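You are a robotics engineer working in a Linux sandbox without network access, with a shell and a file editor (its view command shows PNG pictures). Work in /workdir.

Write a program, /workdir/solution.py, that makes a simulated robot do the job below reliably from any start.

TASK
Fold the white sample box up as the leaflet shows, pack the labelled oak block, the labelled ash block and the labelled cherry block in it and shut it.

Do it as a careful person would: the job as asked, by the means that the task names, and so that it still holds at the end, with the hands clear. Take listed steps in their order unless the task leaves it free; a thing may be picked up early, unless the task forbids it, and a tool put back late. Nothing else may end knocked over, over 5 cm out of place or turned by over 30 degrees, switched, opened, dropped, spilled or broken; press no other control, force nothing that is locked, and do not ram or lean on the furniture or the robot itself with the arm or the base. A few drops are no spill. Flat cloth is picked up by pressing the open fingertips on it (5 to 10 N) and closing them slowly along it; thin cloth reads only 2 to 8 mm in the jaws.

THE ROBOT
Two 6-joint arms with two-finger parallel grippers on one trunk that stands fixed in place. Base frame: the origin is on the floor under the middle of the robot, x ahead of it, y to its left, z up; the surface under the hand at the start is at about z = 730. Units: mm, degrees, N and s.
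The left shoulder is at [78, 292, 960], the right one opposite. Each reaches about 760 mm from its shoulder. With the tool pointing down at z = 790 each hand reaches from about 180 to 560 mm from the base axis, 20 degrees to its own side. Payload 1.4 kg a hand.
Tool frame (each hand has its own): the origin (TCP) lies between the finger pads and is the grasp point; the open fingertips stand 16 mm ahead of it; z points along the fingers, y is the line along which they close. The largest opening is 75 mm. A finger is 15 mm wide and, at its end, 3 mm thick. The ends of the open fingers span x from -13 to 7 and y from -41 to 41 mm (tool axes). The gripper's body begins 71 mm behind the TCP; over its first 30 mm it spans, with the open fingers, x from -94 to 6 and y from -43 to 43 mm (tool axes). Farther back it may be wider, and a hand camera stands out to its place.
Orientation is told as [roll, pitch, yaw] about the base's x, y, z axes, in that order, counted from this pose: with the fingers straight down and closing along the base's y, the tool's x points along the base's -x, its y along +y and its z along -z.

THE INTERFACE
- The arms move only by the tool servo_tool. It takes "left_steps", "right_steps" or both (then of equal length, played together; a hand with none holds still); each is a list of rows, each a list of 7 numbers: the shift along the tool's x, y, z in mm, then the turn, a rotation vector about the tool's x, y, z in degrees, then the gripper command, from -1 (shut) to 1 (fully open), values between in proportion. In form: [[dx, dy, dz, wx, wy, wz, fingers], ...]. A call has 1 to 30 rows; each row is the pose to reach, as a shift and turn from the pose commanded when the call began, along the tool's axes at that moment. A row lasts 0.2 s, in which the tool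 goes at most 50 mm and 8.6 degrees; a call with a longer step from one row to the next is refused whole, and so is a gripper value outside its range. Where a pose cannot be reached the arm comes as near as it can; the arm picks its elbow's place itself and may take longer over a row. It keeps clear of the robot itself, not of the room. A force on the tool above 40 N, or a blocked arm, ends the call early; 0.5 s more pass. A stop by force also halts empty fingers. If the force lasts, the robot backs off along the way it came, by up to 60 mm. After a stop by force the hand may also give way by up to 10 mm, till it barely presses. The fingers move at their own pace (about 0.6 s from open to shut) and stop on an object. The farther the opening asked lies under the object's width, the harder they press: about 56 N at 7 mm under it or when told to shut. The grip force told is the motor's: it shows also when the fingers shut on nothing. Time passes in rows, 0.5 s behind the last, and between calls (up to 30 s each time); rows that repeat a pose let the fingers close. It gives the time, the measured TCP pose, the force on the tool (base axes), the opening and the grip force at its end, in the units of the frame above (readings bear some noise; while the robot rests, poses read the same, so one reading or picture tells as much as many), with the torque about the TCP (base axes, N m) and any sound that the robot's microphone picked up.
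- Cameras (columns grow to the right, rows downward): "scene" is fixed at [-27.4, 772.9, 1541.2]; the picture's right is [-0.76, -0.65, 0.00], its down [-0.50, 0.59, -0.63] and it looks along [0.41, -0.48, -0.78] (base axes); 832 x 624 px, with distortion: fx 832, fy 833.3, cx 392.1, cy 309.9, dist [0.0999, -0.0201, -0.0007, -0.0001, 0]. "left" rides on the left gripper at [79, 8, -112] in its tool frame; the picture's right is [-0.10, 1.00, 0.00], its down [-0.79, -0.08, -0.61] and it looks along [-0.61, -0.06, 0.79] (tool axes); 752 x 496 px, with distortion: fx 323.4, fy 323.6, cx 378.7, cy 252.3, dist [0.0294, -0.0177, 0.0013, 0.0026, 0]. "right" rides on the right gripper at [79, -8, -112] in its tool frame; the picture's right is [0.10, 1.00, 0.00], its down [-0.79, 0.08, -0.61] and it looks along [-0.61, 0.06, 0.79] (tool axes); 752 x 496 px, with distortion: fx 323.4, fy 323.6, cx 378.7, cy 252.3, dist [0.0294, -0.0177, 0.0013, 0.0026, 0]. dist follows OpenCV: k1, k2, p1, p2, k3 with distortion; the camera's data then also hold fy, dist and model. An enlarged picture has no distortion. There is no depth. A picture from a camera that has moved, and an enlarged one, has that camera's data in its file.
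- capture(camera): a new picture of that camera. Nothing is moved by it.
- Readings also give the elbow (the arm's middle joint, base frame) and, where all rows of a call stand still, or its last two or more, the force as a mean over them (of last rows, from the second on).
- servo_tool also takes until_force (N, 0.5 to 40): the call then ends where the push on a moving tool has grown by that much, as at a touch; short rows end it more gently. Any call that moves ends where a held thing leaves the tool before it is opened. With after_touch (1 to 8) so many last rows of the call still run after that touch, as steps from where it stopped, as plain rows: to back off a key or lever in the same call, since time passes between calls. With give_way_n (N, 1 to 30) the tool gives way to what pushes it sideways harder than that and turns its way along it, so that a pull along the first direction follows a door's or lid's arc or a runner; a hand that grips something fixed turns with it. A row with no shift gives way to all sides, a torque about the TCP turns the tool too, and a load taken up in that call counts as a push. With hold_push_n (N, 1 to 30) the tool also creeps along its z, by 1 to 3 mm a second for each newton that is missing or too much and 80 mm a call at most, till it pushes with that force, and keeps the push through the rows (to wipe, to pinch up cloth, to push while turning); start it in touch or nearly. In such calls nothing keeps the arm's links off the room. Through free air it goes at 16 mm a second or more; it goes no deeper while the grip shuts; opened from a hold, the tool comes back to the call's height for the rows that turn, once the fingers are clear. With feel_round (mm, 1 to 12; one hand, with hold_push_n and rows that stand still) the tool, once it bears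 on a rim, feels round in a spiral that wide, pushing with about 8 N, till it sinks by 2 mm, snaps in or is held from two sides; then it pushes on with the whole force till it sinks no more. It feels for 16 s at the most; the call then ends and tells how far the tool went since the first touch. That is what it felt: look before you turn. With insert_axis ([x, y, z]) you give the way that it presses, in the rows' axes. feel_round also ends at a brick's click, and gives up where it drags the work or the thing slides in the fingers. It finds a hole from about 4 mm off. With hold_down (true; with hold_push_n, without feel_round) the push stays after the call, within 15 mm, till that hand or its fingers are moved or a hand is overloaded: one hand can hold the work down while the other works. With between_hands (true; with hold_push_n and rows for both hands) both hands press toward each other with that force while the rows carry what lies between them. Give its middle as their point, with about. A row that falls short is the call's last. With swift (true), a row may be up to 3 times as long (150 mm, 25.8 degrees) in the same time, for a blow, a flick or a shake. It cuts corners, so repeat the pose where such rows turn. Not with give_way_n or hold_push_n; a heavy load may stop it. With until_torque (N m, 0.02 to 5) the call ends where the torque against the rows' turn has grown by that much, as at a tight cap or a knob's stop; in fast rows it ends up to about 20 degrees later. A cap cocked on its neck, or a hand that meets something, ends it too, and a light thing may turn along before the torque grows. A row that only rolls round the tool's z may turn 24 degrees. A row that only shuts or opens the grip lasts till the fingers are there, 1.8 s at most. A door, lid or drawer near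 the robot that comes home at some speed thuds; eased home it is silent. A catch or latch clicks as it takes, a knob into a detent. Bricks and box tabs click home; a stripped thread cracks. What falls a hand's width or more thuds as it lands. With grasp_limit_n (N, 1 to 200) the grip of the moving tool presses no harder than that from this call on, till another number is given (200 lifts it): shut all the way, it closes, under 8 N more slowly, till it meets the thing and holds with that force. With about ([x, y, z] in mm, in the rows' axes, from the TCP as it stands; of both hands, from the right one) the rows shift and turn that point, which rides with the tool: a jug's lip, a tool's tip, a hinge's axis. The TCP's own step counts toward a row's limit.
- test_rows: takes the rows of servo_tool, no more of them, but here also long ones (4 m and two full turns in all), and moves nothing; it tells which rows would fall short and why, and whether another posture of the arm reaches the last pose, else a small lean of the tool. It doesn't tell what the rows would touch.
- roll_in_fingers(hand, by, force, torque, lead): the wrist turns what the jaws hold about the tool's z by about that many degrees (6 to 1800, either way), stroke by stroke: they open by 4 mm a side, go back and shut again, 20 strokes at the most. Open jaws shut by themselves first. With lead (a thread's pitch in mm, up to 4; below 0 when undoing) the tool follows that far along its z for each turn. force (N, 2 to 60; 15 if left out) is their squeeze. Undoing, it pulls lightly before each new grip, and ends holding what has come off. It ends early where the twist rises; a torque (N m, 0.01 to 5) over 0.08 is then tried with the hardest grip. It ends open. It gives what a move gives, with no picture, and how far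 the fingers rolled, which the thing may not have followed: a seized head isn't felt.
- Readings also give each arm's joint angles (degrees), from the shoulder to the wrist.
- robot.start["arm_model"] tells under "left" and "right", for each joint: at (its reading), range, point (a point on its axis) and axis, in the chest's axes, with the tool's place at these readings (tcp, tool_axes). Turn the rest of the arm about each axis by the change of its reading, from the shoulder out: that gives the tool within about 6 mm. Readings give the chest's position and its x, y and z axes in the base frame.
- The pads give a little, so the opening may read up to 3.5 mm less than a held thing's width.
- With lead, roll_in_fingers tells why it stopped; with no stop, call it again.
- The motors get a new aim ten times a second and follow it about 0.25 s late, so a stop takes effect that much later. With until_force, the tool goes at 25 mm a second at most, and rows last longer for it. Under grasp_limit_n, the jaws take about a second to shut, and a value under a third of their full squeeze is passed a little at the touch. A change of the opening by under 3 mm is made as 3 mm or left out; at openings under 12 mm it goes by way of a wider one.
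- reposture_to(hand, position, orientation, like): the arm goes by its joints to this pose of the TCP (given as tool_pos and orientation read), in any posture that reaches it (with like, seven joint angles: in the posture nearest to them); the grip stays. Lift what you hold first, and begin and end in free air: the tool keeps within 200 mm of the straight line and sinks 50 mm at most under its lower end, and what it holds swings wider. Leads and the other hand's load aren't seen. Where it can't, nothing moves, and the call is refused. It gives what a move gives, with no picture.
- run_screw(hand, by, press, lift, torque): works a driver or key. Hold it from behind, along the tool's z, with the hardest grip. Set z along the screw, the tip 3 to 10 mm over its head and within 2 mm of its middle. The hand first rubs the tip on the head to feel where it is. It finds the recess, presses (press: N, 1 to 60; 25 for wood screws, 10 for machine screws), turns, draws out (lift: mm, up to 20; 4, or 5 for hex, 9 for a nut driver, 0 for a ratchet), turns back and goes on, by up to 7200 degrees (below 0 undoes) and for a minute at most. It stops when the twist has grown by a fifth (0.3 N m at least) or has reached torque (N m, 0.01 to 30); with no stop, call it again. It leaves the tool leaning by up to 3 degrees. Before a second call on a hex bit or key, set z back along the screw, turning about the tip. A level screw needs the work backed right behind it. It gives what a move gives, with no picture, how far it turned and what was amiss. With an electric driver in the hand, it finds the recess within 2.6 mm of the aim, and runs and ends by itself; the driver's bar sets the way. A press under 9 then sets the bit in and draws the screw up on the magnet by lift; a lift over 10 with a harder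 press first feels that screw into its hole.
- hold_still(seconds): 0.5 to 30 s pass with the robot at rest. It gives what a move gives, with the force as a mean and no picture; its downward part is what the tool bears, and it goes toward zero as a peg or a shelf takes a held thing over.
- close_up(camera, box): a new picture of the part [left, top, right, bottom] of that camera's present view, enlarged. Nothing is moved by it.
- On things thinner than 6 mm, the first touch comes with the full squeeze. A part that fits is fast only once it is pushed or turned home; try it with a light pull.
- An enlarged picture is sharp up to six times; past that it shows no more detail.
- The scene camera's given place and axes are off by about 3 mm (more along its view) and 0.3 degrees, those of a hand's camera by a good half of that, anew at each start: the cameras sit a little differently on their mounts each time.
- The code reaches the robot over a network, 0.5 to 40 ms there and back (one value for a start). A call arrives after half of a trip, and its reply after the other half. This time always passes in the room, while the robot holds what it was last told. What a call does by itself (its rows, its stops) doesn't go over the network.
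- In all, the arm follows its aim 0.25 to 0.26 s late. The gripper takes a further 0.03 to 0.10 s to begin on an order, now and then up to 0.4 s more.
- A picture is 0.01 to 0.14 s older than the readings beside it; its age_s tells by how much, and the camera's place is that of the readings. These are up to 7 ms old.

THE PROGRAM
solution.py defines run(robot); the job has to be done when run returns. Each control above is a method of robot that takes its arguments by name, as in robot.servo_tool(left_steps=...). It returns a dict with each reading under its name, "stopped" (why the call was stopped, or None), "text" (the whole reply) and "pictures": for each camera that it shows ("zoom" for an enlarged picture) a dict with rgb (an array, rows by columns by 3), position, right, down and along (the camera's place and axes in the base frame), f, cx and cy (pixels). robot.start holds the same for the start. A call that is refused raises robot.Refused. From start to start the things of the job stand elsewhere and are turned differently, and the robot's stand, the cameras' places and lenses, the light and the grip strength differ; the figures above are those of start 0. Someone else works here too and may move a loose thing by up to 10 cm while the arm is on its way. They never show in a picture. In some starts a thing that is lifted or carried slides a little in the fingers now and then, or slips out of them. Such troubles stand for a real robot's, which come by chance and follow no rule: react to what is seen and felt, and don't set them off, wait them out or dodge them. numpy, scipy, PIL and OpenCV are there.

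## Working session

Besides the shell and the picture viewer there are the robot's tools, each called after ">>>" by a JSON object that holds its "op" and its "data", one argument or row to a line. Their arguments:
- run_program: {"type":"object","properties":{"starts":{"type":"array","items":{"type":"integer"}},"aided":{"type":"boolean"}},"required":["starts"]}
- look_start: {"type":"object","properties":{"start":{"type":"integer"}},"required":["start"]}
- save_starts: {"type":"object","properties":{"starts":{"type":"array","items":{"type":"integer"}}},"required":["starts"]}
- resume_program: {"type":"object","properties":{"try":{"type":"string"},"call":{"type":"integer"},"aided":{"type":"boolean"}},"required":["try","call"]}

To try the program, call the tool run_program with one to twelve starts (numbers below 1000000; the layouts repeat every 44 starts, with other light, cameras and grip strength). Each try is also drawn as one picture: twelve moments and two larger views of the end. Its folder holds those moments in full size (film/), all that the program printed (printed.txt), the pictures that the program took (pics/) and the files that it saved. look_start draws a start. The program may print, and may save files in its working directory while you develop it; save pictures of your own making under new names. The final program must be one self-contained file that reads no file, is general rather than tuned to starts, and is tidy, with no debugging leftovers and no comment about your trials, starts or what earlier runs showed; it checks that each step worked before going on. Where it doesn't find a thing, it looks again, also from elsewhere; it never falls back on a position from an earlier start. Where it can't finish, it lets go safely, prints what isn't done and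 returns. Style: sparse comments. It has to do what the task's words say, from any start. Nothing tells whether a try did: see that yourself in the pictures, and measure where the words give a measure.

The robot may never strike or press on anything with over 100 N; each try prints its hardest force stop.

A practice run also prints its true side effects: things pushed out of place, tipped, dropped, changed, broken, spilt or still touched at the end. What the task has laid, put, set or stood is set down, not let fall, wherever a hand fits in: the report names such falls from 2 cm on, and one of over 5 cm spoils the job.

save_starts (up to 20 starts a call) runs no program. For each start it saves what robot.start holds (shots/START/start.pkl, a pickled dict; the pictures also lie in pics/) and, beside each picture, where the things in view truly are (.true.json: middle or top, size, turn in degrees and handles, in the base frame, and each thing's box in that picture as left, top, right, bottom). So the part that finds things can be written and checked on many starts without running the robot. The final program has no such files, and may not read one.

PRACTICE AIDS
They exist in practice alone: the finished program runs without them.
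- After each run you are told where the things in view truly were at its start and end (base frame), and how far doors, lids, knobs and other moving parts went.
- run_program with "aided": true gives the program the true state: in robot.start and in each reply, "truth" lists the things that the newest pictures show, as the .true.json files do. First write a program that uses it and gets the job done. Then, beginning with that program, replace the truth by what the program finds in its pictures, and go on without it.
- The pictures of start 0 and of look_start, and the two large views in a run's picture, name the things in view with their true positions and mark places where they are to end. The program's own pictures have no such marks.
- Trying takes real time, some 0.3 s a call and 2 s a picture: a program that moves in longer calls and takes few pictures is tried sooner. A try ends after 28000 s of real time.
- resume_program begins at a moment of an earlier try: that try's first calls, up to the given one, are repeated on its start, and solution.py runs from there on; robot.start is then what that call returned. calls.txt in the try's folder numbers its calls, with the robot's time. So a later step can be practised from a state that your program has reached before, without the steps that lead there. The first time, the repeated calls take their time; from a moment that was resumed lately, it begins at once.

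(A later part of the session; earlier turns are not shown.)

View /workdir/runs/097_start51/film.png

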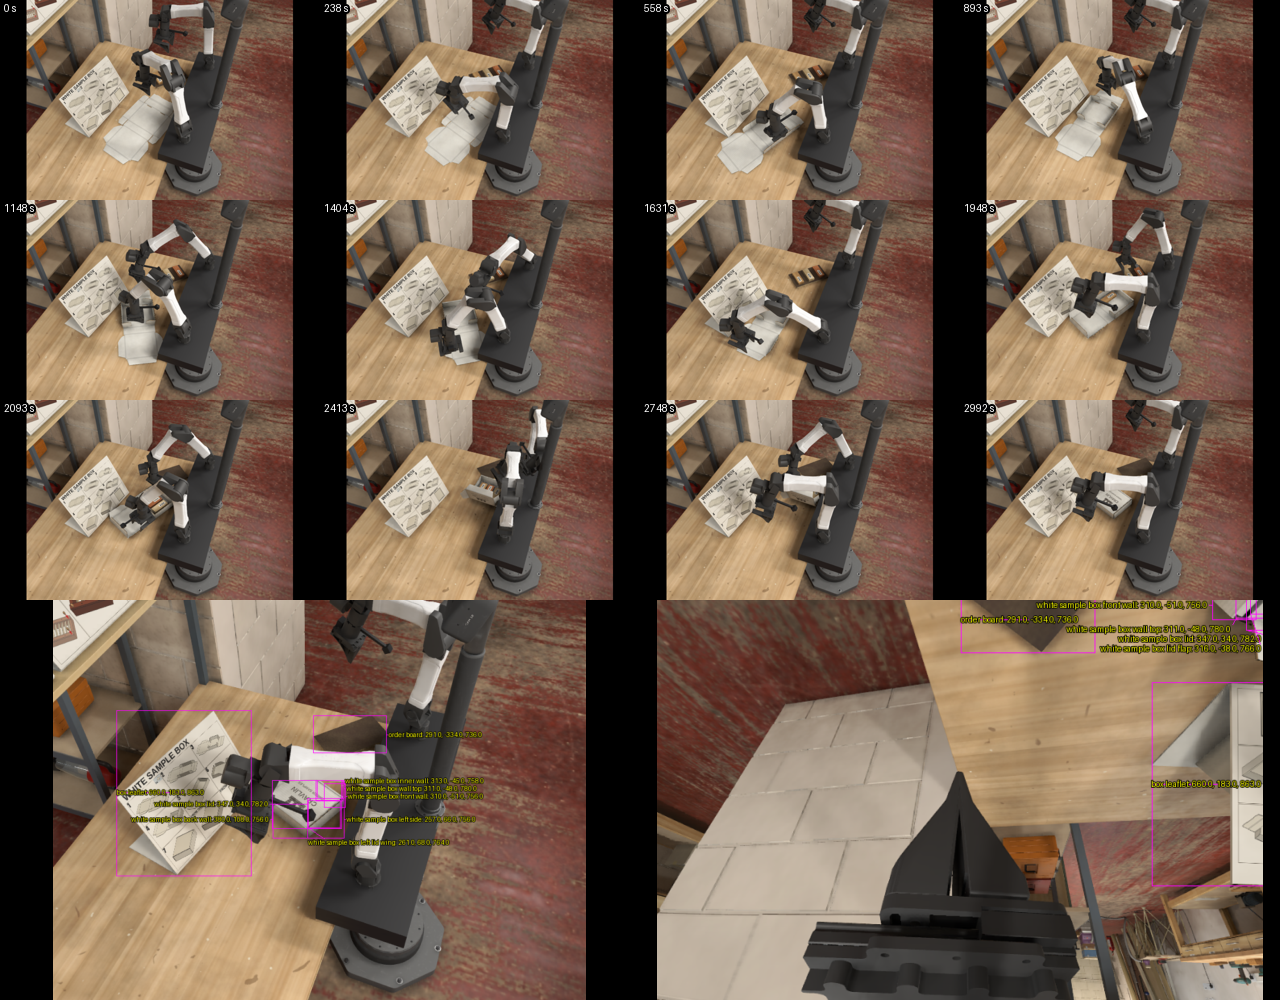

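```bash
cd /workdir; ls; wc -l src/*
```

```text
__pycache__
cal0.pkl
exp
layouts.pkl
old
pics
runs
shots
solution.py
src
src_v1
src_v2
src_v3
src_v4
src_v5
src_v6
src_v7
src_v8
src_v9
start0
tools
view
   205 src/cell.py
   360 src/core.py
    94 src/dbg.py
    94 src/dev0.py
    39 src/dev1.py
    91 src/find.py
   642 src/fold.py
   273 src/lid.py
    40 src/main.py
    80 src/model.py
   241 src/pack.py
   375 src/place.py
   189 src/plan.py
   365 src/see.py
  3088 total
```

```bash
cd /workdir; cat src/lid.py
```

```text
# ---------------------------------------------------------------- the lid

TUCKED = {'wing+': 88.0, 'wing-': 88.0, 'back ear+': 90.0, 'back ear-': 90.0}
# The lid's slopes at which the wings are folded in, are inside the walls, and the tuck comes to the front wall.
FOLDING, INSIDE, ENTERING = 116, 154, 164


def lid_angles(slope):
    back = min(90.0, max(0.6 * slope, slope - 13))
    return {'back': back, 'lid': slope - back}


def lid_frame(slope):
    """From axes on the lid's outer face (u, away from its hinge, inward) to box axes."""
    return panel_frames(lid_angles(slope))['lid'] @ T(p=(0, 134.7, 0))


def lid_slope(cell):
    return cell.angles['back'] + cell.angles['lid']


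def front_holds(cell, slope, during=slice(None)):
    grasps = [Aim(placed((u, -83.2, 42), leaning(heading, lean), NONE), NONE, NONE, 28.0)
              for u in (-55, -25, 0, 25, 55) for heading in (0, 180) for lean in (-24, -12, 0, 15, 30, 45)]
    return Holds(grasps, 5.0, during, card_points({**cell.angles, **lid_angles(slope)}, family('back') + ['side+', 'side-']))


class LidWork(Work):
    """While the lid goes up, the other hand grasps the front wall, or the box would tip."""

    def perform(self, hold):
        cell = self.cell
        self.holder, self.hold = Work(cell, cell.other(self.arm)), hold
        bring_both(cell, self.arm, moved(cell.box, self.outline()[0]), moved(cell.box, lifted(hold, 45)))
        glance(cell, self.holder.arm)
        self.holder.go(lifted(hold, 25), lifted(hold, 0), step=15, ease=True)
        self.holder.arm.grip(0.0, grasp_limit_n=40)
        self.holder.go(pressing(hold, 5)._replace(opening=0.0), hold=2)
        if not 5 < self.holder.arm.read('opening') < 15:
            raise Trouble('the front wall is not in the jaws')
        self.sight()
        self.run()

    def free_front(self):
        self.holder.go(lifted(self.hold, 0)._replace(opening=0.0))
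        self.holder.go(lifted(self.hold, 0), hold=1)
        self.holder.go(lifted(self.hold, 32), moved(T(p=vec(0, -90, 0)), lifted(self.hold, 40)))


class Lift(LidWork):
    """Takes the lid up by a wing, which turns between the pads, till it stays ajar."""

    def __init__(self, cell, arm, side, splay):
        super().__init__(cell, arm, side, splay)
        self.side, self.splay, self.cost = side, splay, abs(20 - splay) / 5

    def grasped(self, slope, opening=0.0):
        lid = lid_frame(slope)
        wing = lid @ T(rv((0, self.side * self.splay, 0)), (self.side * 92.2, 95, 1.5))
        R = wing[:3, :3] @ rv((-0.75 * slope - 6, 0, 0)) @ leaning(-90, 0)
        return Aim(placed(apply(wing, (0, 0, 30)), R, NONE), NONE, NONE, opening)

    def outline(self):
        start, end = self.grasped(max(0, lid_slope(self.cell)), 68), self.grasped(45, 40)
        return [start._replace(pose=backed(start.pose, 45)), start, end, self.grasped(90),
                end._replace(pose=backed(end.pose, 30))]

    def run(self):
        start = max(0, lid_slope(self.cell))
        self.arm.settle()
        self.go(self.grasped(start, 68), step=12, ease=True)
        self.arm.grip(0.0, hold=1, grasp_limit_n=30)
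        self.arm.grip(0.0, hold=3, grasp_limit_n=14)
        told(self, 'wing')  #D
        if self.arm.read('opening') < 1.2:
            raise Trouble('the wing is not in the jaws')
        self.go(*map(self.grasped, np.linspace(start, 90, 19)[1:]), hold=12)
        told(self, 'up', 'scene')  #D
        loose = self.grasped(45, 40)
        self.go(*map(self.grasped, (78, 66, 55, 45)), loose, loose)
        retreat(self.cell, self.arm, 60)
        self.free_front()


class Poke(Work):
    """Lays the straight sides of both fingers on the other wing, one at its crease, and folds it in."""
    WIDTH = 22.0

    def __init__(self, cell, arm, side, lean):
        super().__init__(cell, arm, side, lean)
        self.side, self.lean = side, lean

    def beside(self, slope, off=0.0, squeeze=0.0):
        lid = lid_frame(slope)
        R = rv(lid[:3, 1] * self.side * -16) @ rv((self.lean * (slope / 150) ** 2, 0, 0)) @ leaning(90 - 90 * self.side, 0)
        at = vec(7, np.sign(R[:, 1] @ lid[:3, 2]) * self.WIDTH / 2, 16)
        tip = apply(lid, (self.side * (85.5 + off), 98, 29))
        return Aim(placed(tip, R, at), vec(-self.side * squeeze, 0, 0), at, self.WIDTH)

    def outline(self):
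        return [self.beside(FOLDING, 45), self.beside(150, 25), self.beside(FOLDING, 0, 8), self.beside(150, 0, 8)]


def tuck_props():
    """Shut jaws that keep the tuck bent in, for the lid at ENTERING."""
    turns = [(90 + swing, lean) for swing in (-30, 0, 30) for lean in (40, 55)]
    turns += [(swing - 90, lean) for swing in (-30, 0, 30) for lean in (-25, -40)]
    aims = [Aim(placed(apply(lid_frame(ENTERING), (u, 158, 16)), leaning(*turn)), NONE, TIP, 0.0)
            for u in (15, 45) for turn in turns]
    return Holds(aims, 1.0, slice(-1, None), card_points(LATCHED, ['front', 'side+', 'side-']))


class Push(LidWork):
    """The inner fingertip pushes the lid over from behind; the outer pad is there to fold a wing in."""
    WIDTH, TILT = 74.0, 22.0

    def __init__(self, cell, arm, side, lean):
        super().__init__(cell, arm, side, lean)
        self.side, self.lean, self.poke = side, lean, None

    def behind(self, slope, off=34.0, squeeze=0.0, push=1.3, gap=0.0, tilt=TILT):
        lid = lid_frame(slope)
        along, inward = lid[:3, 1], lid[:3, 2]
        lean = np.interp(slope, (40, 110), (-24, self.lean))
        R = rv(along * self.side * np.interp(slope, (68, FOLDING), (0, -tilt))) @ rv((lean, 0, 0)) @ leaning(90, 0)
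        at = vec(7, -self.side * np.sign(R[0, 1]) * self.WIDTH / 2, 16)
        corner = apply(lid, (self.side * (14 + off), 163.5, 0))
        depth = np.interp(slope, (20, FOLDING), (40, 52))
        tip = corner + depth * (R[:, 2] if slope < 90 + lean else -along) + vec(0, gap, 0)
        return Aim(placed(tip, R, at), push * inward - vec(self.side * squeeze, 0, 0), at, self.WIDTH)

    def atop(self, slope, push):
        """With the outer finger clear above the side wall."""
        return self.behind(slope, 12, 0, push, tilt=-6)

    def first_slope(self):
        return float(np.clip(lid_slope(self.cell) - 10, 18, 100))

    def outline(self):
        first = self.first_slope()
        start = self.behind(first, gap=22, push=0)
        return [lifted(start, 60), start, *(self.behind(max(first, slope)) for slope in (60, 95, FOLDING)),
                self.behind(FOLDING, 0, 8, 0), self.behind(150, 0, 8, 0), self.atop(INSIDE, 1), self.atop(180, 5)]

    def perform(self, hold, prop):
        super().perform(hold)
        self.press_home(INSIDE, prop)

    def together(self, *steps):
        """Both hands go through (slope, this hand's distance, the other's distance, squeeze, tilt) in step."""
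        self.arm.send([{**self.row(self.behind(slope, own, squeeze, tilt=tilt)),
                        **self.poke.row(self.poke.beside(slope, other, squeeze))}
                       for slope, own, other, squeeze, tilt in steps])

    def run(self):
        cell, poke, first, tilt = self.cell, self.poke, self.first_slope(), self.TILT
        self.go(self.behind(first, gap=22, push=0), step=12)
        self.go(*[self.behind(slope, push=min(1.3, slope / 40)) for slope in np.arange(FOLDING, first, -4.8)[::-1]], step=25)
        told(self, 'over', 'scene')  #D
        self.free_front()
        cell.angles.update(lid_angles(FOLDING))
        poke.arm.opening = poke.WIDTH
        travel(cell, poke.arm, cell.box @ poke.outline()[0].pose)
        poke.arm.settle()
        poke.go(poke.beside(FOLDING, 30), step=8)
        self.together(*[(FOLDING, max(0, 34 - 5 * i), max(0, 30 - 4.4 * i), np.clip(1.3 * (i - 2), 0, 8), tilt)
                        for i in range(1, 13)])
        told(self, 'squeezed', 'scene')  #D
        self.together(*[(slope, 0, 0, 8, tilt) for slope in range(FOLDING + 2, INSIDE + 1, 2)])
        told(self, 'inside', 'scene')  #D
        self.together(*[(INSIDE, off, off, squeeze, tilt) for off, squeeze in ((0, 6), (2, 4), (5, 2), (9, 0))],
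                      *[(INSIDE, 12, off, 0, turn) for off, turn in np.linspace((14, tilt - 3), (26, -6), 7)])
        told(self, 'loose', 'scene')  #D
        poke.go(moved(T(p=vec(0, -90, 30)), poke.beside(INSIDE, 45)))

    def lag(self, aim):
        return self.where(aim.at)[2] - apply(aim.pose, aim.at)[2]

    def press_home(self, start, prop):
        """The other hand guides the tuck past the front wall."""
        def propping(slope, gap):
            return moved(T(p=(0, -gap, 0)) @ lid_frame(slope) @ inv(lid_frame(ENTERING)), prop._replace(force=NONE))
        cell, guide = self.cell, Work(self.cell, self.cell.other(self.arm))
        cell.angles.update(TUCKED, **lid_angles(start))
        cell.locked.update(TUCKED)
        guide.arm.opening = prop.opening
        travel(cell, guide.arm, guide.frame() @ propping(start, 32).pose)
        guide.arm.settle()
        guide.go(propping(start, 10), propping(start, 0), step=4, hold=1)
        told(self, 'propped', 'scene')  #D
        self.arm.send([{**self.row(self.atop(slope, 4)), **guide.row(propping(slope, 0))}
                       for slope in np.linspace(start, max(start, 171), 14)])
        told(self, 'entered', 'scene')  #D
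        guide.go(propping(171, 30), step=10)
        for slope, push in ((174, 6), (177, 8), (180, 10), (181, 13)):
            aim = self.atop(slope, push)
            self.go(aim, step=3, hold=3)
            note('   lag %.1f' % self.lag(aim))  #D
            if self.lag(aim) > 11:
                break
        cell.wait(4)
        told(self, 'pressed', 'scene')  #D
        self.go(*[lifted(self.atop(slope, 0), height) for height in (4, 20, 70)], step=5)
        cell.angles.update(lid_angles(179))


class Press(Push):
    """For a lid that has stuck with its wings inside."""

    def outline(self):
        return [lifted(self.atop(min(lid_slope(self.cell), 172), 0), 40), self.atop(180, 8)]

    def perform(self, prop):
        start = min(lid_slope(self.cell), 172)
        self.come()
        self.stand(self.atop(start, 0), 0)
        self.press_home(start, prop)


class Shutting:
    """One hand pushes the lid over and folds the near wing in, the other folds the far wing in."""

    def __init__(self, cell):
        left, right = cell.arms.values()
        self.cell, self.pokes = cell, [Poke(cell, right, 1, lean) for lean in (30, 45, 58, 70)]
        self.pushes = Job(cell, [Push(cell, left, -1, lean) for lean in (-36, -24, -12, 0)], family('back'), [],
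                          front_holds(cell, FOLDING, slice(5)), tuck_props())
        self.outlines = [stacked(poke.outline()) for poke in self.pokes]

    def rate(self, box):
        options = []
        pokes = [(poke, *loaded(self.cell, poke.arm, moved(box, outline))) for poke, outline in zip(self.pokes, self.outlines)]
        for score, push, _, ahead in self.pushes.rate_works(box):
            for poke, margin, led, _ in pokes:
                clear = min(margin.min(), *(between(ahead[[i - 2]], led[[i]])[0] for i in (-2, -1)))
                options.append((min(score, capped(clear)), push, poke))
        score, push, poke = max(options, key=lambda option: option[0])
        push.poke = poke
        choice = Choice(score, push, ()) if score < -10 else self.pushes.rate(box, only=push)
        return choice._replace(score=min(score, choice.score))


def lifting(cell):
    lifts = [Lift(cell, cell.arms['left'], side, splay) for side in (1, -1) for splay in (8, 16, 24)]
    return Job(cell, lifts, family('back'), [lid_angles(slope) for slope in (45, 90)], front_holds(cell, 90))


def blocks_in_sight(cell):
    return scout(cell, cell.arms['right'], cell.box[:3, 3] + 20 * UP, radius=90)


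def shut(cell):
    left, moving = cell.arms['left'], family('back')
    cell.failures.clear()
    for _ in range(8):
        if lid_slope(cell) < 20:
            perform(cell, lifting(cell), ['back', 'lid'], 3.0)
        elif lid_slope(cell) < 145:
            perform(cell, Shutting(cell), ['back', 'lid'], 2.0)
        else:
            presses = [Press(cell, left, side, lean) for side in (-1, 1) for lean in (-36, -24, -12, 0)]
            perform(cell, Job(cell, presses, moving, [], tuck_props()), ['back', 'lid'], -99.0)
        if lid_slope(cell) > 177:
            cell.wait(8)
            check(cell, 'back', 'lid')
        if lid_slope(cell) > 177 and not blocks_in_sight(cell):
            return
        if 'wing+' in cell.locked and not 145 < lid_slope(cell) < 177:
            cell.locked -= set(TUCKED)
            check(cell, *moving)
        cell.failures[cell.chosen] += 1
    raise Trouble('the lid stays ajar')
```

```bash
cd /workdir; python tools/brief.py 097_start51 1150 | cut -c1-220 | head -120
```

```text
held 41.3 39.4; label 35; 
1161 slide p330 [-1.8 -3.6 0.1] [280.8 47.9 808.7] {'name': 'labelled ash block', 'centre': [284, 43, 805], 'size': [110, 42, 18], 'yaw': -117, 'tilt': 2, 'foot_top_z': [793, 816]} >  
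1190 pack 2 1 cherry 32 u 2 [ 0 0 -1] [26.5 0 9.5] held 41 39.6; label 44; 
1208 slide p340 [-2.7 -5.4 0.1] [329.3 25.4 809.7] {'name': 'labelled cherry block', 'centre': [330, 20, 809], 'size': [110, 42, 18], 'yaw': -118, 'tilt': 2, 'foot_top_z': [798, 820]} >  
1224 == shutting the lid t2071 cpu214 wall2659 
1224 Lift L [-1,8] s14 at [329 28 -27] win2.7 16.5; up 2.7 14.4 top=88 back=78 wing-=81 lid=5; > back~30 lid~1 
1254 Push L [-1,-36] s19 at [327 26 -26] over 74.1 0.5 back=91 lid=23; squeezed 74.9 3.7 inner=95 wing-=102 lid=18; inside 74.9 3.8 wing-=108 lid=52 tuck=111 wing+=25; !! stopped in row 5 (right hand): the held thing lef
1322 carry right side+ (35, 1, 30) 21 1 !! ch, approached as far as the arm can: row 4 (row 4: the a TROUBLE the right arm was stopped p375 > side+~87 side-~96 BAD wing+:130/-52 side-:96/88 !! ch, approached as far as th
1338 carry right side+ (35, 1, 30) 21 1 !! ch, approached as far as the arm can: row 2 (row 2: the a TROUBLE the right arm was stopped p382 > side+~90 side-~96 BAD wing+:129/-52 side-:96/88 !! ch, approached as far as th
1355 carry right side+ (35, 1, 30) 21 1 !! ch, approached as far as the arm can: row 2 (row 2: the a TROUBLE the right arm was stopped p389 > side+~90 side-~96 BAD wing+:129/-52 side-:96/88 !! ch, approached as far as th
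1372 carry right side+ (35, 1, 30) 21 1 !! ch, approached as far as the arm can: row 1 (row 1: the a TROUBLE the right arm was stopped p396 > side+~90 side-~93 BAD wing+:129/-52 !! ch, approached as far as the arm can: r
1388 carry right side+ (35, 1, 30) 21 1 !! ch, approached as far as the arm can: row 1 (row 1: the a TROUBLE the right arm was stopped p403 !! ch, approached as far as the arm can: row 1 (row 1: the a > side+~90 side-~96
  File "solution.py", line 2846, in run 
    steps[0][1](cell) 
    ~~~~~~~~~~~^^^^^^ 
  File "solution.py", line 2807, in shut 
    perform(cell, Shutting(cell), ['back', 'lid'], 2.0) 
    ~~~~~~~^^^^^^^^^^^^^^^^^^^^^^^^^^^^^^^^^^^^^^^^^^^^ 
  File "solution.py", line 1663, in perform 
    _, work, holds = arrange(cell, job, least) 
                     ~~~~~~~^^^^^^^^^^^^^^^^^^ 
  File "solution.py", line 1655, in arrange 
    raise Trouble('the arms have no room at the box') 
<run_path>.Trouble: the arms have no room at the box 
 !! ch, approached as far as the arm can: row 1 (row 1: the a > back~37 lid~30 tuck~101 be+~89 wing+~134 be-~89 wing-~61 BAD lid:30/25 wing+:135/-52 side-:96/88 > back~37 lid~30 tuck~101 be+~89 wing+~141 be-~89 wing-~64 
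1417 == shutting the lid t2708 cpu743 wall3744 
1417 carry right side+ (35, 1, 15) 23 1 wall 2.3 50.9; !! , approached as far as the arm can: row 13 (row 13: the a > side+~90 side-~90 BAD wing+:22/-52 
1440 Push L [-1,-24] s22 at [335 30 -27] over 74.1 0.8 back=81 lid=40; squeezed 74.5 3.2 back=79 wing-=108 lid=42; inside 74.5 2.5 side-=92 be-=105 wing-=121 lid=64; loose 74.1 0.6 be-=96 wing-=90; propped 74.1 0 back=90
1512 END t2992 cpu874 wall4141 mem440
```

```bash
cd /workdir; cat src/place.py src/main.py
```

```text
# ---------------------------------------------------------------- placing and holding the box

Choice = namedtuple('Choice', 'score work holds')
HOLD_WIDTH = 30.0


class Work:
    """One way for one hand to do a job on the box. Its aims are in box axes."""
    cost = 0.0

    def __init__(self, cell, arm, *manner):
        self.cell, self.arm, self.fix, self.key = cell, arm, np.eye(4), (type(self), arm, *manner)

    def strain(self, spots):
        """What it costs to have the box held at these spots."""
        return 0.0

    def perform(self, hold=None):
        """Runs the work; with a hold, the other hand presses the box down meanwhile."""
        cell, holder = self.cell, Work(self.cell, self.cell.other(self.arm))
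        if hold is None:
            self.come()
            return self.run()
        bring_both(cell, self.arm, moved(cell.box, self.outline()[0]), moved(cell.box, lifted(hold, 25)))
        glance(cell, holder.arm)
        holder.touch(hold, -hold.force[2])
        holder.go(pressing(hold, -hold.force[2]))
        self.sight()
        self.arm.brace = holder.arm, moved(cell.box, pressing(hold, -hold.force[2]))
        self.run()
        self.arm.brace = None
        holder.step_off(hold, 30)

    def frame(self):
        return T(p=UP * self.arm.floor) @ self.cell.box @ self.fix

    def go(self, *aims, **options):
        self.arm.move(*[moved(self.frame(), aim) for aim in aims], **options)

    def row(self, aim):
        self.arm.opening = aim.opening
        return self.arm.row(moved(self.frame(), aim))

    def follow(self, *aims):
        self.arm.follow([moved(self.frame(), aim) for aim in aims], step=8)

    def come(self):
        bring(self.cell, self.arm, *[moved(self.cell.box, aim) for aim in self.outline()])
        glance(self.cell, self.arm)

    def sight(self):
        """Corrects this hand's aims by what its camera sees while the other hand has the box."""
        box = self.cell.box
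        with suppress(Trouble):
            glance(self.cell, self.arm)
        self.fix, self.cell.box = inv(box) @ self.cell.box, box

    def blame(self):
        """What it costs that this way, or ways like it, have failed."""
        return sum(6 * count * np.mean([a == b for a, b in zip(key, self.key)]) ** 3
                   for key, count in self.cell.failures.items() if key[:2] == self.key[:2])

    def stand(self, aim, press, sideways=NONE):
        self.go(lifted(aim, 8), step=15, ease=True)
        self.arm.settle()
        self.go(lifted(aim, 0), *(pressing(aim, n) for n in (2, 4, 8) if n < press), pressing(aim, press, sideways), step=3)

    def touch(self, aim, press=7.0):
        """Stands on the aim, and learns from what is felt how this arm's heights are off."""
        self.stand(aim, press)
        error = self.where(aim.at)[2] - apply(pressing(aim, press).pose, aim.at)[2]
        self.arm.floor = np.clip(self.arm.floor + np.clip(error, -6, 6), -9, 9)
        note('   touch', self.arm.hand, round(error, 1), round(self.arm.floor, 1))  #D

    def step_off(self, aim, height):
        self.go(pressing(aim, 3), lifted(aim, 4), lifted(aim, height), step=15)

    def where(self, at):
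        return apply(inv(self.frame()) @ self.arm.pose(), at)


def footholds(spots, opening, leans=(-15, 0, 15, 25, 35, 42)):
    return [Aim(placed((*spot, CARD), leaning(heading, lean), sole(lean)), NONE, sole(lean), opening)
            for spot in spots for heading in range(-180, 180, 15) for lean in leans]


def capped(margin):
    return np.minimum(margin, 25) + 0.05 * margin


class Holds:
    """The aims at which the other hand may press on the box while the work is at these points of its outline."""

    def __init__(self, aims, press, during=slice(None), card=None, lead=102.0):
        self.aims, self.press, self.during, self.card, self.lead = aims, press, during, card, lead
        self.stack = stacked([pressing(aim, 1.0) for aim in aims])
        self.spots = np.array([apply(aim.pose, aim.at) for aim in aims])

    def reachable(self, cell, box, arm):
        aims = moved(box, self.stack._replace(force=self.stack.force * self.press))
        near = np.flatnonzero(arm.kin.inverse(aims.pose)[1] > 0)
        aims = Aim(*(column[near] for column in aims))
        press = self.press * np.minimum(1, self.lead / loaded(cell, arm, aims)[2])
        margin, led, _ = loaded(cell, arm, aims._replace(force=aims.force * press[:, None] / self.press))
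        cost = 5 * np.arccos(-aims.pose[:, 2, 2].clip(-1, 1)) + self.press / 30 * (self.press - press)
        good = np.flatnonzero(margin > 0)
        return near[good], margin[good], cost[good], press[good], balls(arm, aims.pose[good], aims.opening[good]), led[good]

    def best(self, reachable, work, own, ahead, card, ceiling, floor):
        index, margin, cost, press, centres, led = reachable
        best, own, ahead = (floor, None), own[self.during], ahead[self.during]
        if not len(index):
            return best
        margin = np.minimum(margin, between(centres, own) - 8)
        cost = cost + (work.strain(self.spots[index]) if self.card is None else 0)
        for i in np.argsort(cost - capped(margin))[:60]:
            if min(ceiling, capped(margin[i]) - cost[i]) <= best[0]:
                break
            m = min(margin[i], 2 * apart(centres[i:i + 1], card)[0],
                    between(np.array([led[i], centres[i], centres[i] + 28 * UP]), np.r_[own, ahead]).min() - 4)
            if min(ceiling, capped(m) - cost[i]) > best[0]:
                best = min(ceiling, capped(m) - cost[i]), self.aims[index[i]]._replace(force=-UP * press[i])
        return best


def standing_on(spots, press):
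    return Holds(footholds(spots, HOLD_WIDTH), press)


class Job:
    """The ways of doing one job, and what the other hand has to do meanwhile."""

    def __init__(self, cell, works, moving=(), sweep=(), *holds):
        self.cell, self.works, self.holds = cell, works, holds
        self.outlines = {arm: stacked([aim for work in works if work.arm is arm for aim in work.outline()])
                         for arm in {work.arm for work in works}}
        self.still = card_points(cell.angles, [name for name in PANELS if name not in moving])
        self.swept = np.concatenate([self.still] + [card_points({**cell.angles, **angles}, moving) for angles in sweep])

    def rate_works(self, box):
        rated = []
        for arm, outline in self.outlines.items():
            works = [work for work in self.works if work.arm is arm]
            aims = moved(box, outline)
            margin, led, lead = loaded(self.cell, arm, aims)
            centres = balls(arm, aims.pose, aims.opening)
            margin = np.minimum(margin, (125 - lead) / 2).reshape(len(works), -1).min(1)
            for work, m, own, ahead in zip(works, margin, np.split(centres, len(works)), np.split(led, len(works))):
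                if m > 0:
                    m = min(m, 3 * apart(own, apply(box, self.still)).min() + 10)
                rated.append((capped(m) - work.cost - work.blame(), work, own, ahead))
        return sorted(rated, key=lambda item: -item[0])

    def rate(self, box, only=None):
        best, reachable = Choice(-99.0, None, ()), {}
        for score, work, own, ahead in self.rate_works(box)[:16]:
            if score <= best.score or only not in (None, work):
                continue
            other, chosen = self.cell.other(work.arm), []
            for holds in self.holds:
                if (holds, other) not in reachable:
                    reachable[holds, other] = holds.reachable(self.cell, box, other)
                card = apply(box, self.swept if holds.card is None else holds.card)
                score, hold = holds.best(reachable[holds, other], work, own, ahead, card, score, best.score)
                if hold is None:
                    break
                chosen.append(hold)
            else:
                best = Choice(score, work, chosen)
        return best


class Both:
    """A job that is to be done where the next one has room too."""

    def __init__(self, first, second):
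        self.first, self.second = first, second

    def rate(self, box):
        choice = self.first.rate(box)
        return choice if choice.score < -10 else choice._replace(score=min(choice.score, self.second.rate(box).score))


def fits(cell, box, points):
    """By how much the box at that place clears the leaflet and the board, and stays on the table."""
    points = apply(box, points)
    margins = [outside(apply(inv(frame), points), low, high).min() for frame, low, high in cell.obstacles.values()]
    return min(margins + [apply(box, (0, 50, 0))[0] - cell.table_edge - 50])


def better_place(cell, job, least):
    """The nearest place for the box where the job has room to spare."""
    points = card_points(cell.angles, above=-9)[:-1:3]
    here = vec(*cell.box[:2, 3], yaw_of(cell.box))
    yaws = range(-36, 37, 9) if standing(cell) else here[2:]
    grid = np.array([(x, y, yaw) for x in range(330, 520, 15) for y in range(0, 300, 25) for yaw in yaws], float)
    grid = grid[np.argsort(np.linalg.norm((grid - here) * (1, 0.6, 2.2), axis=1))]
    best, tried = (least, None), []
    for place in grid:
        box = flat_pose(*place)
        margin = fits(cell, box, points)
        if margin < 12 or any(np.abs((place - p) / (16, 26, 10)).max() < 1 and s < -25 for p, s in tried):
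            continue
        on_way = min(fits(cell, blend(cell.box, box, share), points) for share in (0.33, 0.67))
        if on_way < min(6, fits(cell, cell.box, points) - 3):
            continue
        score = job.rate(box).score
        tried.append((place, score))
        score = min(score, 1.3 * margin)
        if score > best[0]:
            best = (score, box)
        if best[1] is not None and best[0] > 21 - len(tried) / 12 or len(tried) > 200:
            break
    note('   searched', len(tried), round(best[0]), best[1] is not None and (best[1][:2, 3], round(yaw_of(best[1]))))  #D
    return best[1]


def standing(cell):
    return [name for name in ('side+', 'side-') if cell.angles[name] > 50]


def best_on_way(cell, job, goal):
    """Of the job's ways, the one with most room while the box goes to the goal."""
    scores = {}
    for share in (0, 0.5, 1):
        for score, work, *_ in job.rate_works(blend(cell.box, goal, share)):
            scores[work] = min(score, scores.get(work, 99))
    return max(scores.items(), key=lambda item: item[1])


class Wall(Work):
    """Grasps a side wall from above, and leaves it as upright as it will stay."""

    def __init__(self, cell, arm, name, along, flip, lean):
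        super().__init__(cell, arm, along, flip, lean)
        self.name, self.side, self.cost = name, np.sign(PANELS[name][1][0]), abs(lean) / 8 + abs(along) / 20
        self.grasp = placed((self.side * 96.5, along, 26 if cell.locked else 19), leaning(90 * flip, lean), sole(lean))

    @classmethod
    def ways(cls, cell, name, leans):
        return [cls(cell, arm, name, along, flip, lean)
                for arm in cell.arms.values() for along in (-35, 0, 35) for flip in (1, -1) for lean in leans]

    def aim(self, angle=90.0, opening=1.0):
        return Aim(about(vec(self.side * 96.5, 0, 1.5), (0, self.side * (90 - angle), 0)) @ self.grasp, NONE, NONE, opening)

    def astride(self, height):
        splay = 47 * cos(self.cell.angles[self.name])
        opening = abs(splay) + (28 if self.cell.locked else 36)
        return moved(T(p=(self.side * splay / 2, 0, height)), self.aim(90, opening))

    def outline(self):
        return [self.astride(55), self.astride(0)]

    def take(self):
        self.go(self.astride(36), self.astride(0), step=15, ease=True)
        self.go(self.aim(90, 14), hold=1, grasp_limit_n=200)
        self.arm.grip(0.0, grasp_limit_n=45)
        told(self, 'wall')  #D
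        if self.arm.read('opening') > 8:
            raise Trouble('the jaws have not closed on the wall')

    def leave(self):
        angle = 90 if self.cell.locked else 96
        self.go(self.aim(angle), hold=1)
        self.go(self.aim(angle, 28), hold=1)
        self.go(lifted(self.aim(90, 28), 60), step=15)

    def run(self):
        self.take()
        self.leave()


def gripping(cell, name):
    return Job(cell, Wall.ways(cell, name, (-30, -15, 0, 15, 30)), [name])


def carry(cell, goal):
    """Takes the box by a standing side and slides it to the goal, or as far toward it as a hand can."""
    jobs = [gripping(cell, name) for name in standing(cell)]
    for share in (1.0, 0.6, 0.3):
        end = blend(cell.box, goal, share)
        wall, score = max((best_on_way(cell, job, end) for job in jobs), key=lambda option: option[1])
        if score > 2:
            break
    else:
        return slide(cell, goal)
    note('  carry', wall.arm.hand, wall.name, wall.key[2:], round(score), share)  #D
    park(cell, cell.other(wall.arm))
    wall.come()
    wall.take()
    cell.box = end
    wall.go(wall.aim(), step=15, turn=4, ease=True)
    wall.arm.settle()
    wall.leave()


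class Slide(Work):
    """Shifts the box under two fingertips, which can't turn it."""
    PRESS = 8.0

    def __init__(self, cell, arm, hold):
        super().__init__(cell, arm)
        self.hold, self.cost = hold, 20 + 20 * hold.pose[2, 2]

    def outline(self):
        return [lifted(self.hold, 30), pressing(self.hold, self.PRESS)]


def slide(cell, goal):
    way = goal[:3, 3] - cell.box[:3, 3]
    end, holds = T(p=1.15 * way) @ cell.box, footholds([(0, 0), (0, 40), (0, -30)], 70, (0, 15, 25, 35))
    hand, score = best_on_way(cell, Job(cell, [Slide(cell, arm, hold) for arm in cell.arms.values() for hold in holds]), end)
    note('  slide', hand.arm.hand, round(score))  #D
    if score < -3:
        raise Trouble('the box is out of reach')
    park(cell, cell.other(hand.arm))
    hand.come()
    hand.stand(hand.hold, hand.PRESS)
    cell.box = end
    hand.go(pressing(hand.hold, hand.PRESS, 2.8 * way / max(np.linalg.norm(way), 6) @ end[:3, :3]), step=12, hold=1)
    hand.step_off(hand.hold, 60)
    cell.box = T(p=-0.15 * way) @ end


def let_go(cell):
    for arm in cell.arms.values():
        arm.brace, arm.laden = None, False
    for arm in sorted(cell.arms.values(), key=lambda arm: np.linalg.norm(arm.force)):
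        if apply(arm.pose(), TIP)[2] < TABLE + 60 or apart(balls(arm, arm.pose()[None], arm.opening), cell.card()) < 5:
            with suppress(Trouble):
                arm.move(Aim(arm.pose()))
            with suppress(Trouble):
                arm.grip(75.0, hold=1, grasp_limit_n=200)
            with suppress(Trouble):
                retreat(cell, arm, 70)


def attempt(cell, action, *worked):
    """Whether the action ran through; lets go if not, and looks at what has come of it."""
    try:
        action()
        through = True
    except Trouble:  #F
    except Trouble as trouble:  #D
        note('TROUBLE', trouble); peek(cell)  #D
        let_go(cell)
        through = False
    check(cell, *worked)
    return through


def arrange(cell, job, least=8.0):
    """How to do the job; the box is slid elsewhere first if the arms have too little room."""
    for _ in range(5):
        choice = job.rate(cell.box)
        goal = None if choice.score >= least else better_place(cell, job, choice.score + 3)
        if goal is None:
            break
        attempt(cell, lambda: (carry if standing(cell) else slide)(cell, goal), *standing(cell))
        least -= 1.5
    else:
        choice = job.rate(cell.box)
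    if choice.score < -4 - 6 * cell.failures.total():
        raise Trouble('the arms have no room at the box')
    cell.chosen = choice.work.key
    tell(cell, choice)  #D
    return choice


def perform(cell, job, worked, least=4.0):
    checkpoint(cell)  #D
    _, work, holds = arrange(cell, job, least)
    return attempt(cell, lambda: work.perform(*holds), *worked)

# ---------------------------------------------------------------- the job

STEPS = [('finding the things', survey), ('folding the sides up', fold_sides), ('folding the ears in', fold_ears),
         ('raising the front wall', raise_front), ('locking the front wall', roll_front),
         ("folding the lid's flaps", fold_lid_flaps), ('packing the blocks', pack), ('shutting the lid', shut)]


def recover(cell):
    """After a step has failed: hands off, and a fresh look at the whole box."""
    let_go(cell)
    for arm in cell.arms.values():
        with suppress(Trouble):
            park(cell, arm)
    if cell.table_edge:
        cell.failures.clear()
        with suppress(Trouble):
            check(cell, *[name for name in CREASES if name not in cell.locked | {'top'}])


def run(robot):
    cell, steps, setbacks = Cell(robot), list(STEPS), []  #F
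    cell, steps, setbacks = *begin(robot, list(STEPS)), []  #D
    while steps and len(setbacks) < 3:
        try:
            stage(cell, steps)  #D
            steps[0][1](cell)
            steps.pop(0)
        except (Trouble, robot.Refused, ValueError) as trouble:
            note('SETBACK', traceback.format_exc()[-900:])  #D
            setbacks.append(trouble)
            recover(cell)
    for arm in cell.arms.values():
        with suppress(Trouble):
            park(cell, arm)
    if steps:
        print('Not done: %s (%s).' % (', '.join(name for name, _ in steps), setbacks[-1]))
    else:
        print('The box is folded, packed and shut.')
    finish(cell)  #D
```

```bash
cd /workdir; grep -n "^-- ck" runs/097_start51/log.txt | tail -8; awk '/^-- ck/{c++} {print}' runs/097_start51/log.txt | grep -n "Push L" | head; L=$(grep -n "Push L" runs/097_start51/log.txt | head -1 | cut -d: -f1); sed -n "$((L-3)),$((L+45))p" runs/097_start51/log.txt | cut -c1-420
```

```text
sed: invalid option -- '3'
Usage: sed [OPTION]... {script-only-if-no-other-script} [input-file]...

  -n, --quiet, --silent
                 suppress automatic printing of pattern space
      --debug
                 annotate program execution
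  -e script, --expression=script
                 add the script to the commands to be executed
  -f script-file, --file=script-file
                 add the contents of script-file to the commands to be executed
  --follow-symlinks
                 follow symlinks when processing in place
  -i[SUFFIX], --in-place[=SUFFIX]
                 edit files in place (makes backup if SUFFIX supplied)
  -l N, --line-length=N
                 specify the desired line-wrap length for the 'l' command
  --posix
                 disable all GNU extensions.
  -E, -r, --regexp-extended
                 use extended regular expressions in the script
                 (for portability use POSIX -E).
  -s, --separate
                 consider files as separate rather than as a single,
                 continuous long stream.
      --sandbox
                 operate in sandbox mode (disable e/r/w commands).
  -u, --unbuffered
                 load minimal amounts of data from the input files and flush
                 the output buffers more often
  -z, --null-data
                 separate lines by NUL characters
      --help     display this help and exit
      --version  output version information and exit

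If no -e, --expression, -f, or --file option is given, then the first
non-option argument is taken as the sed script to interpret.  All
remaining arguments are names of input files; if no input files are
specified, then the standard input is read.

GNU sed home page: <https://www.gnu.org/software/sed/>.
General help using GNU software: <https://www.gnu.org/gethelp/>.
```

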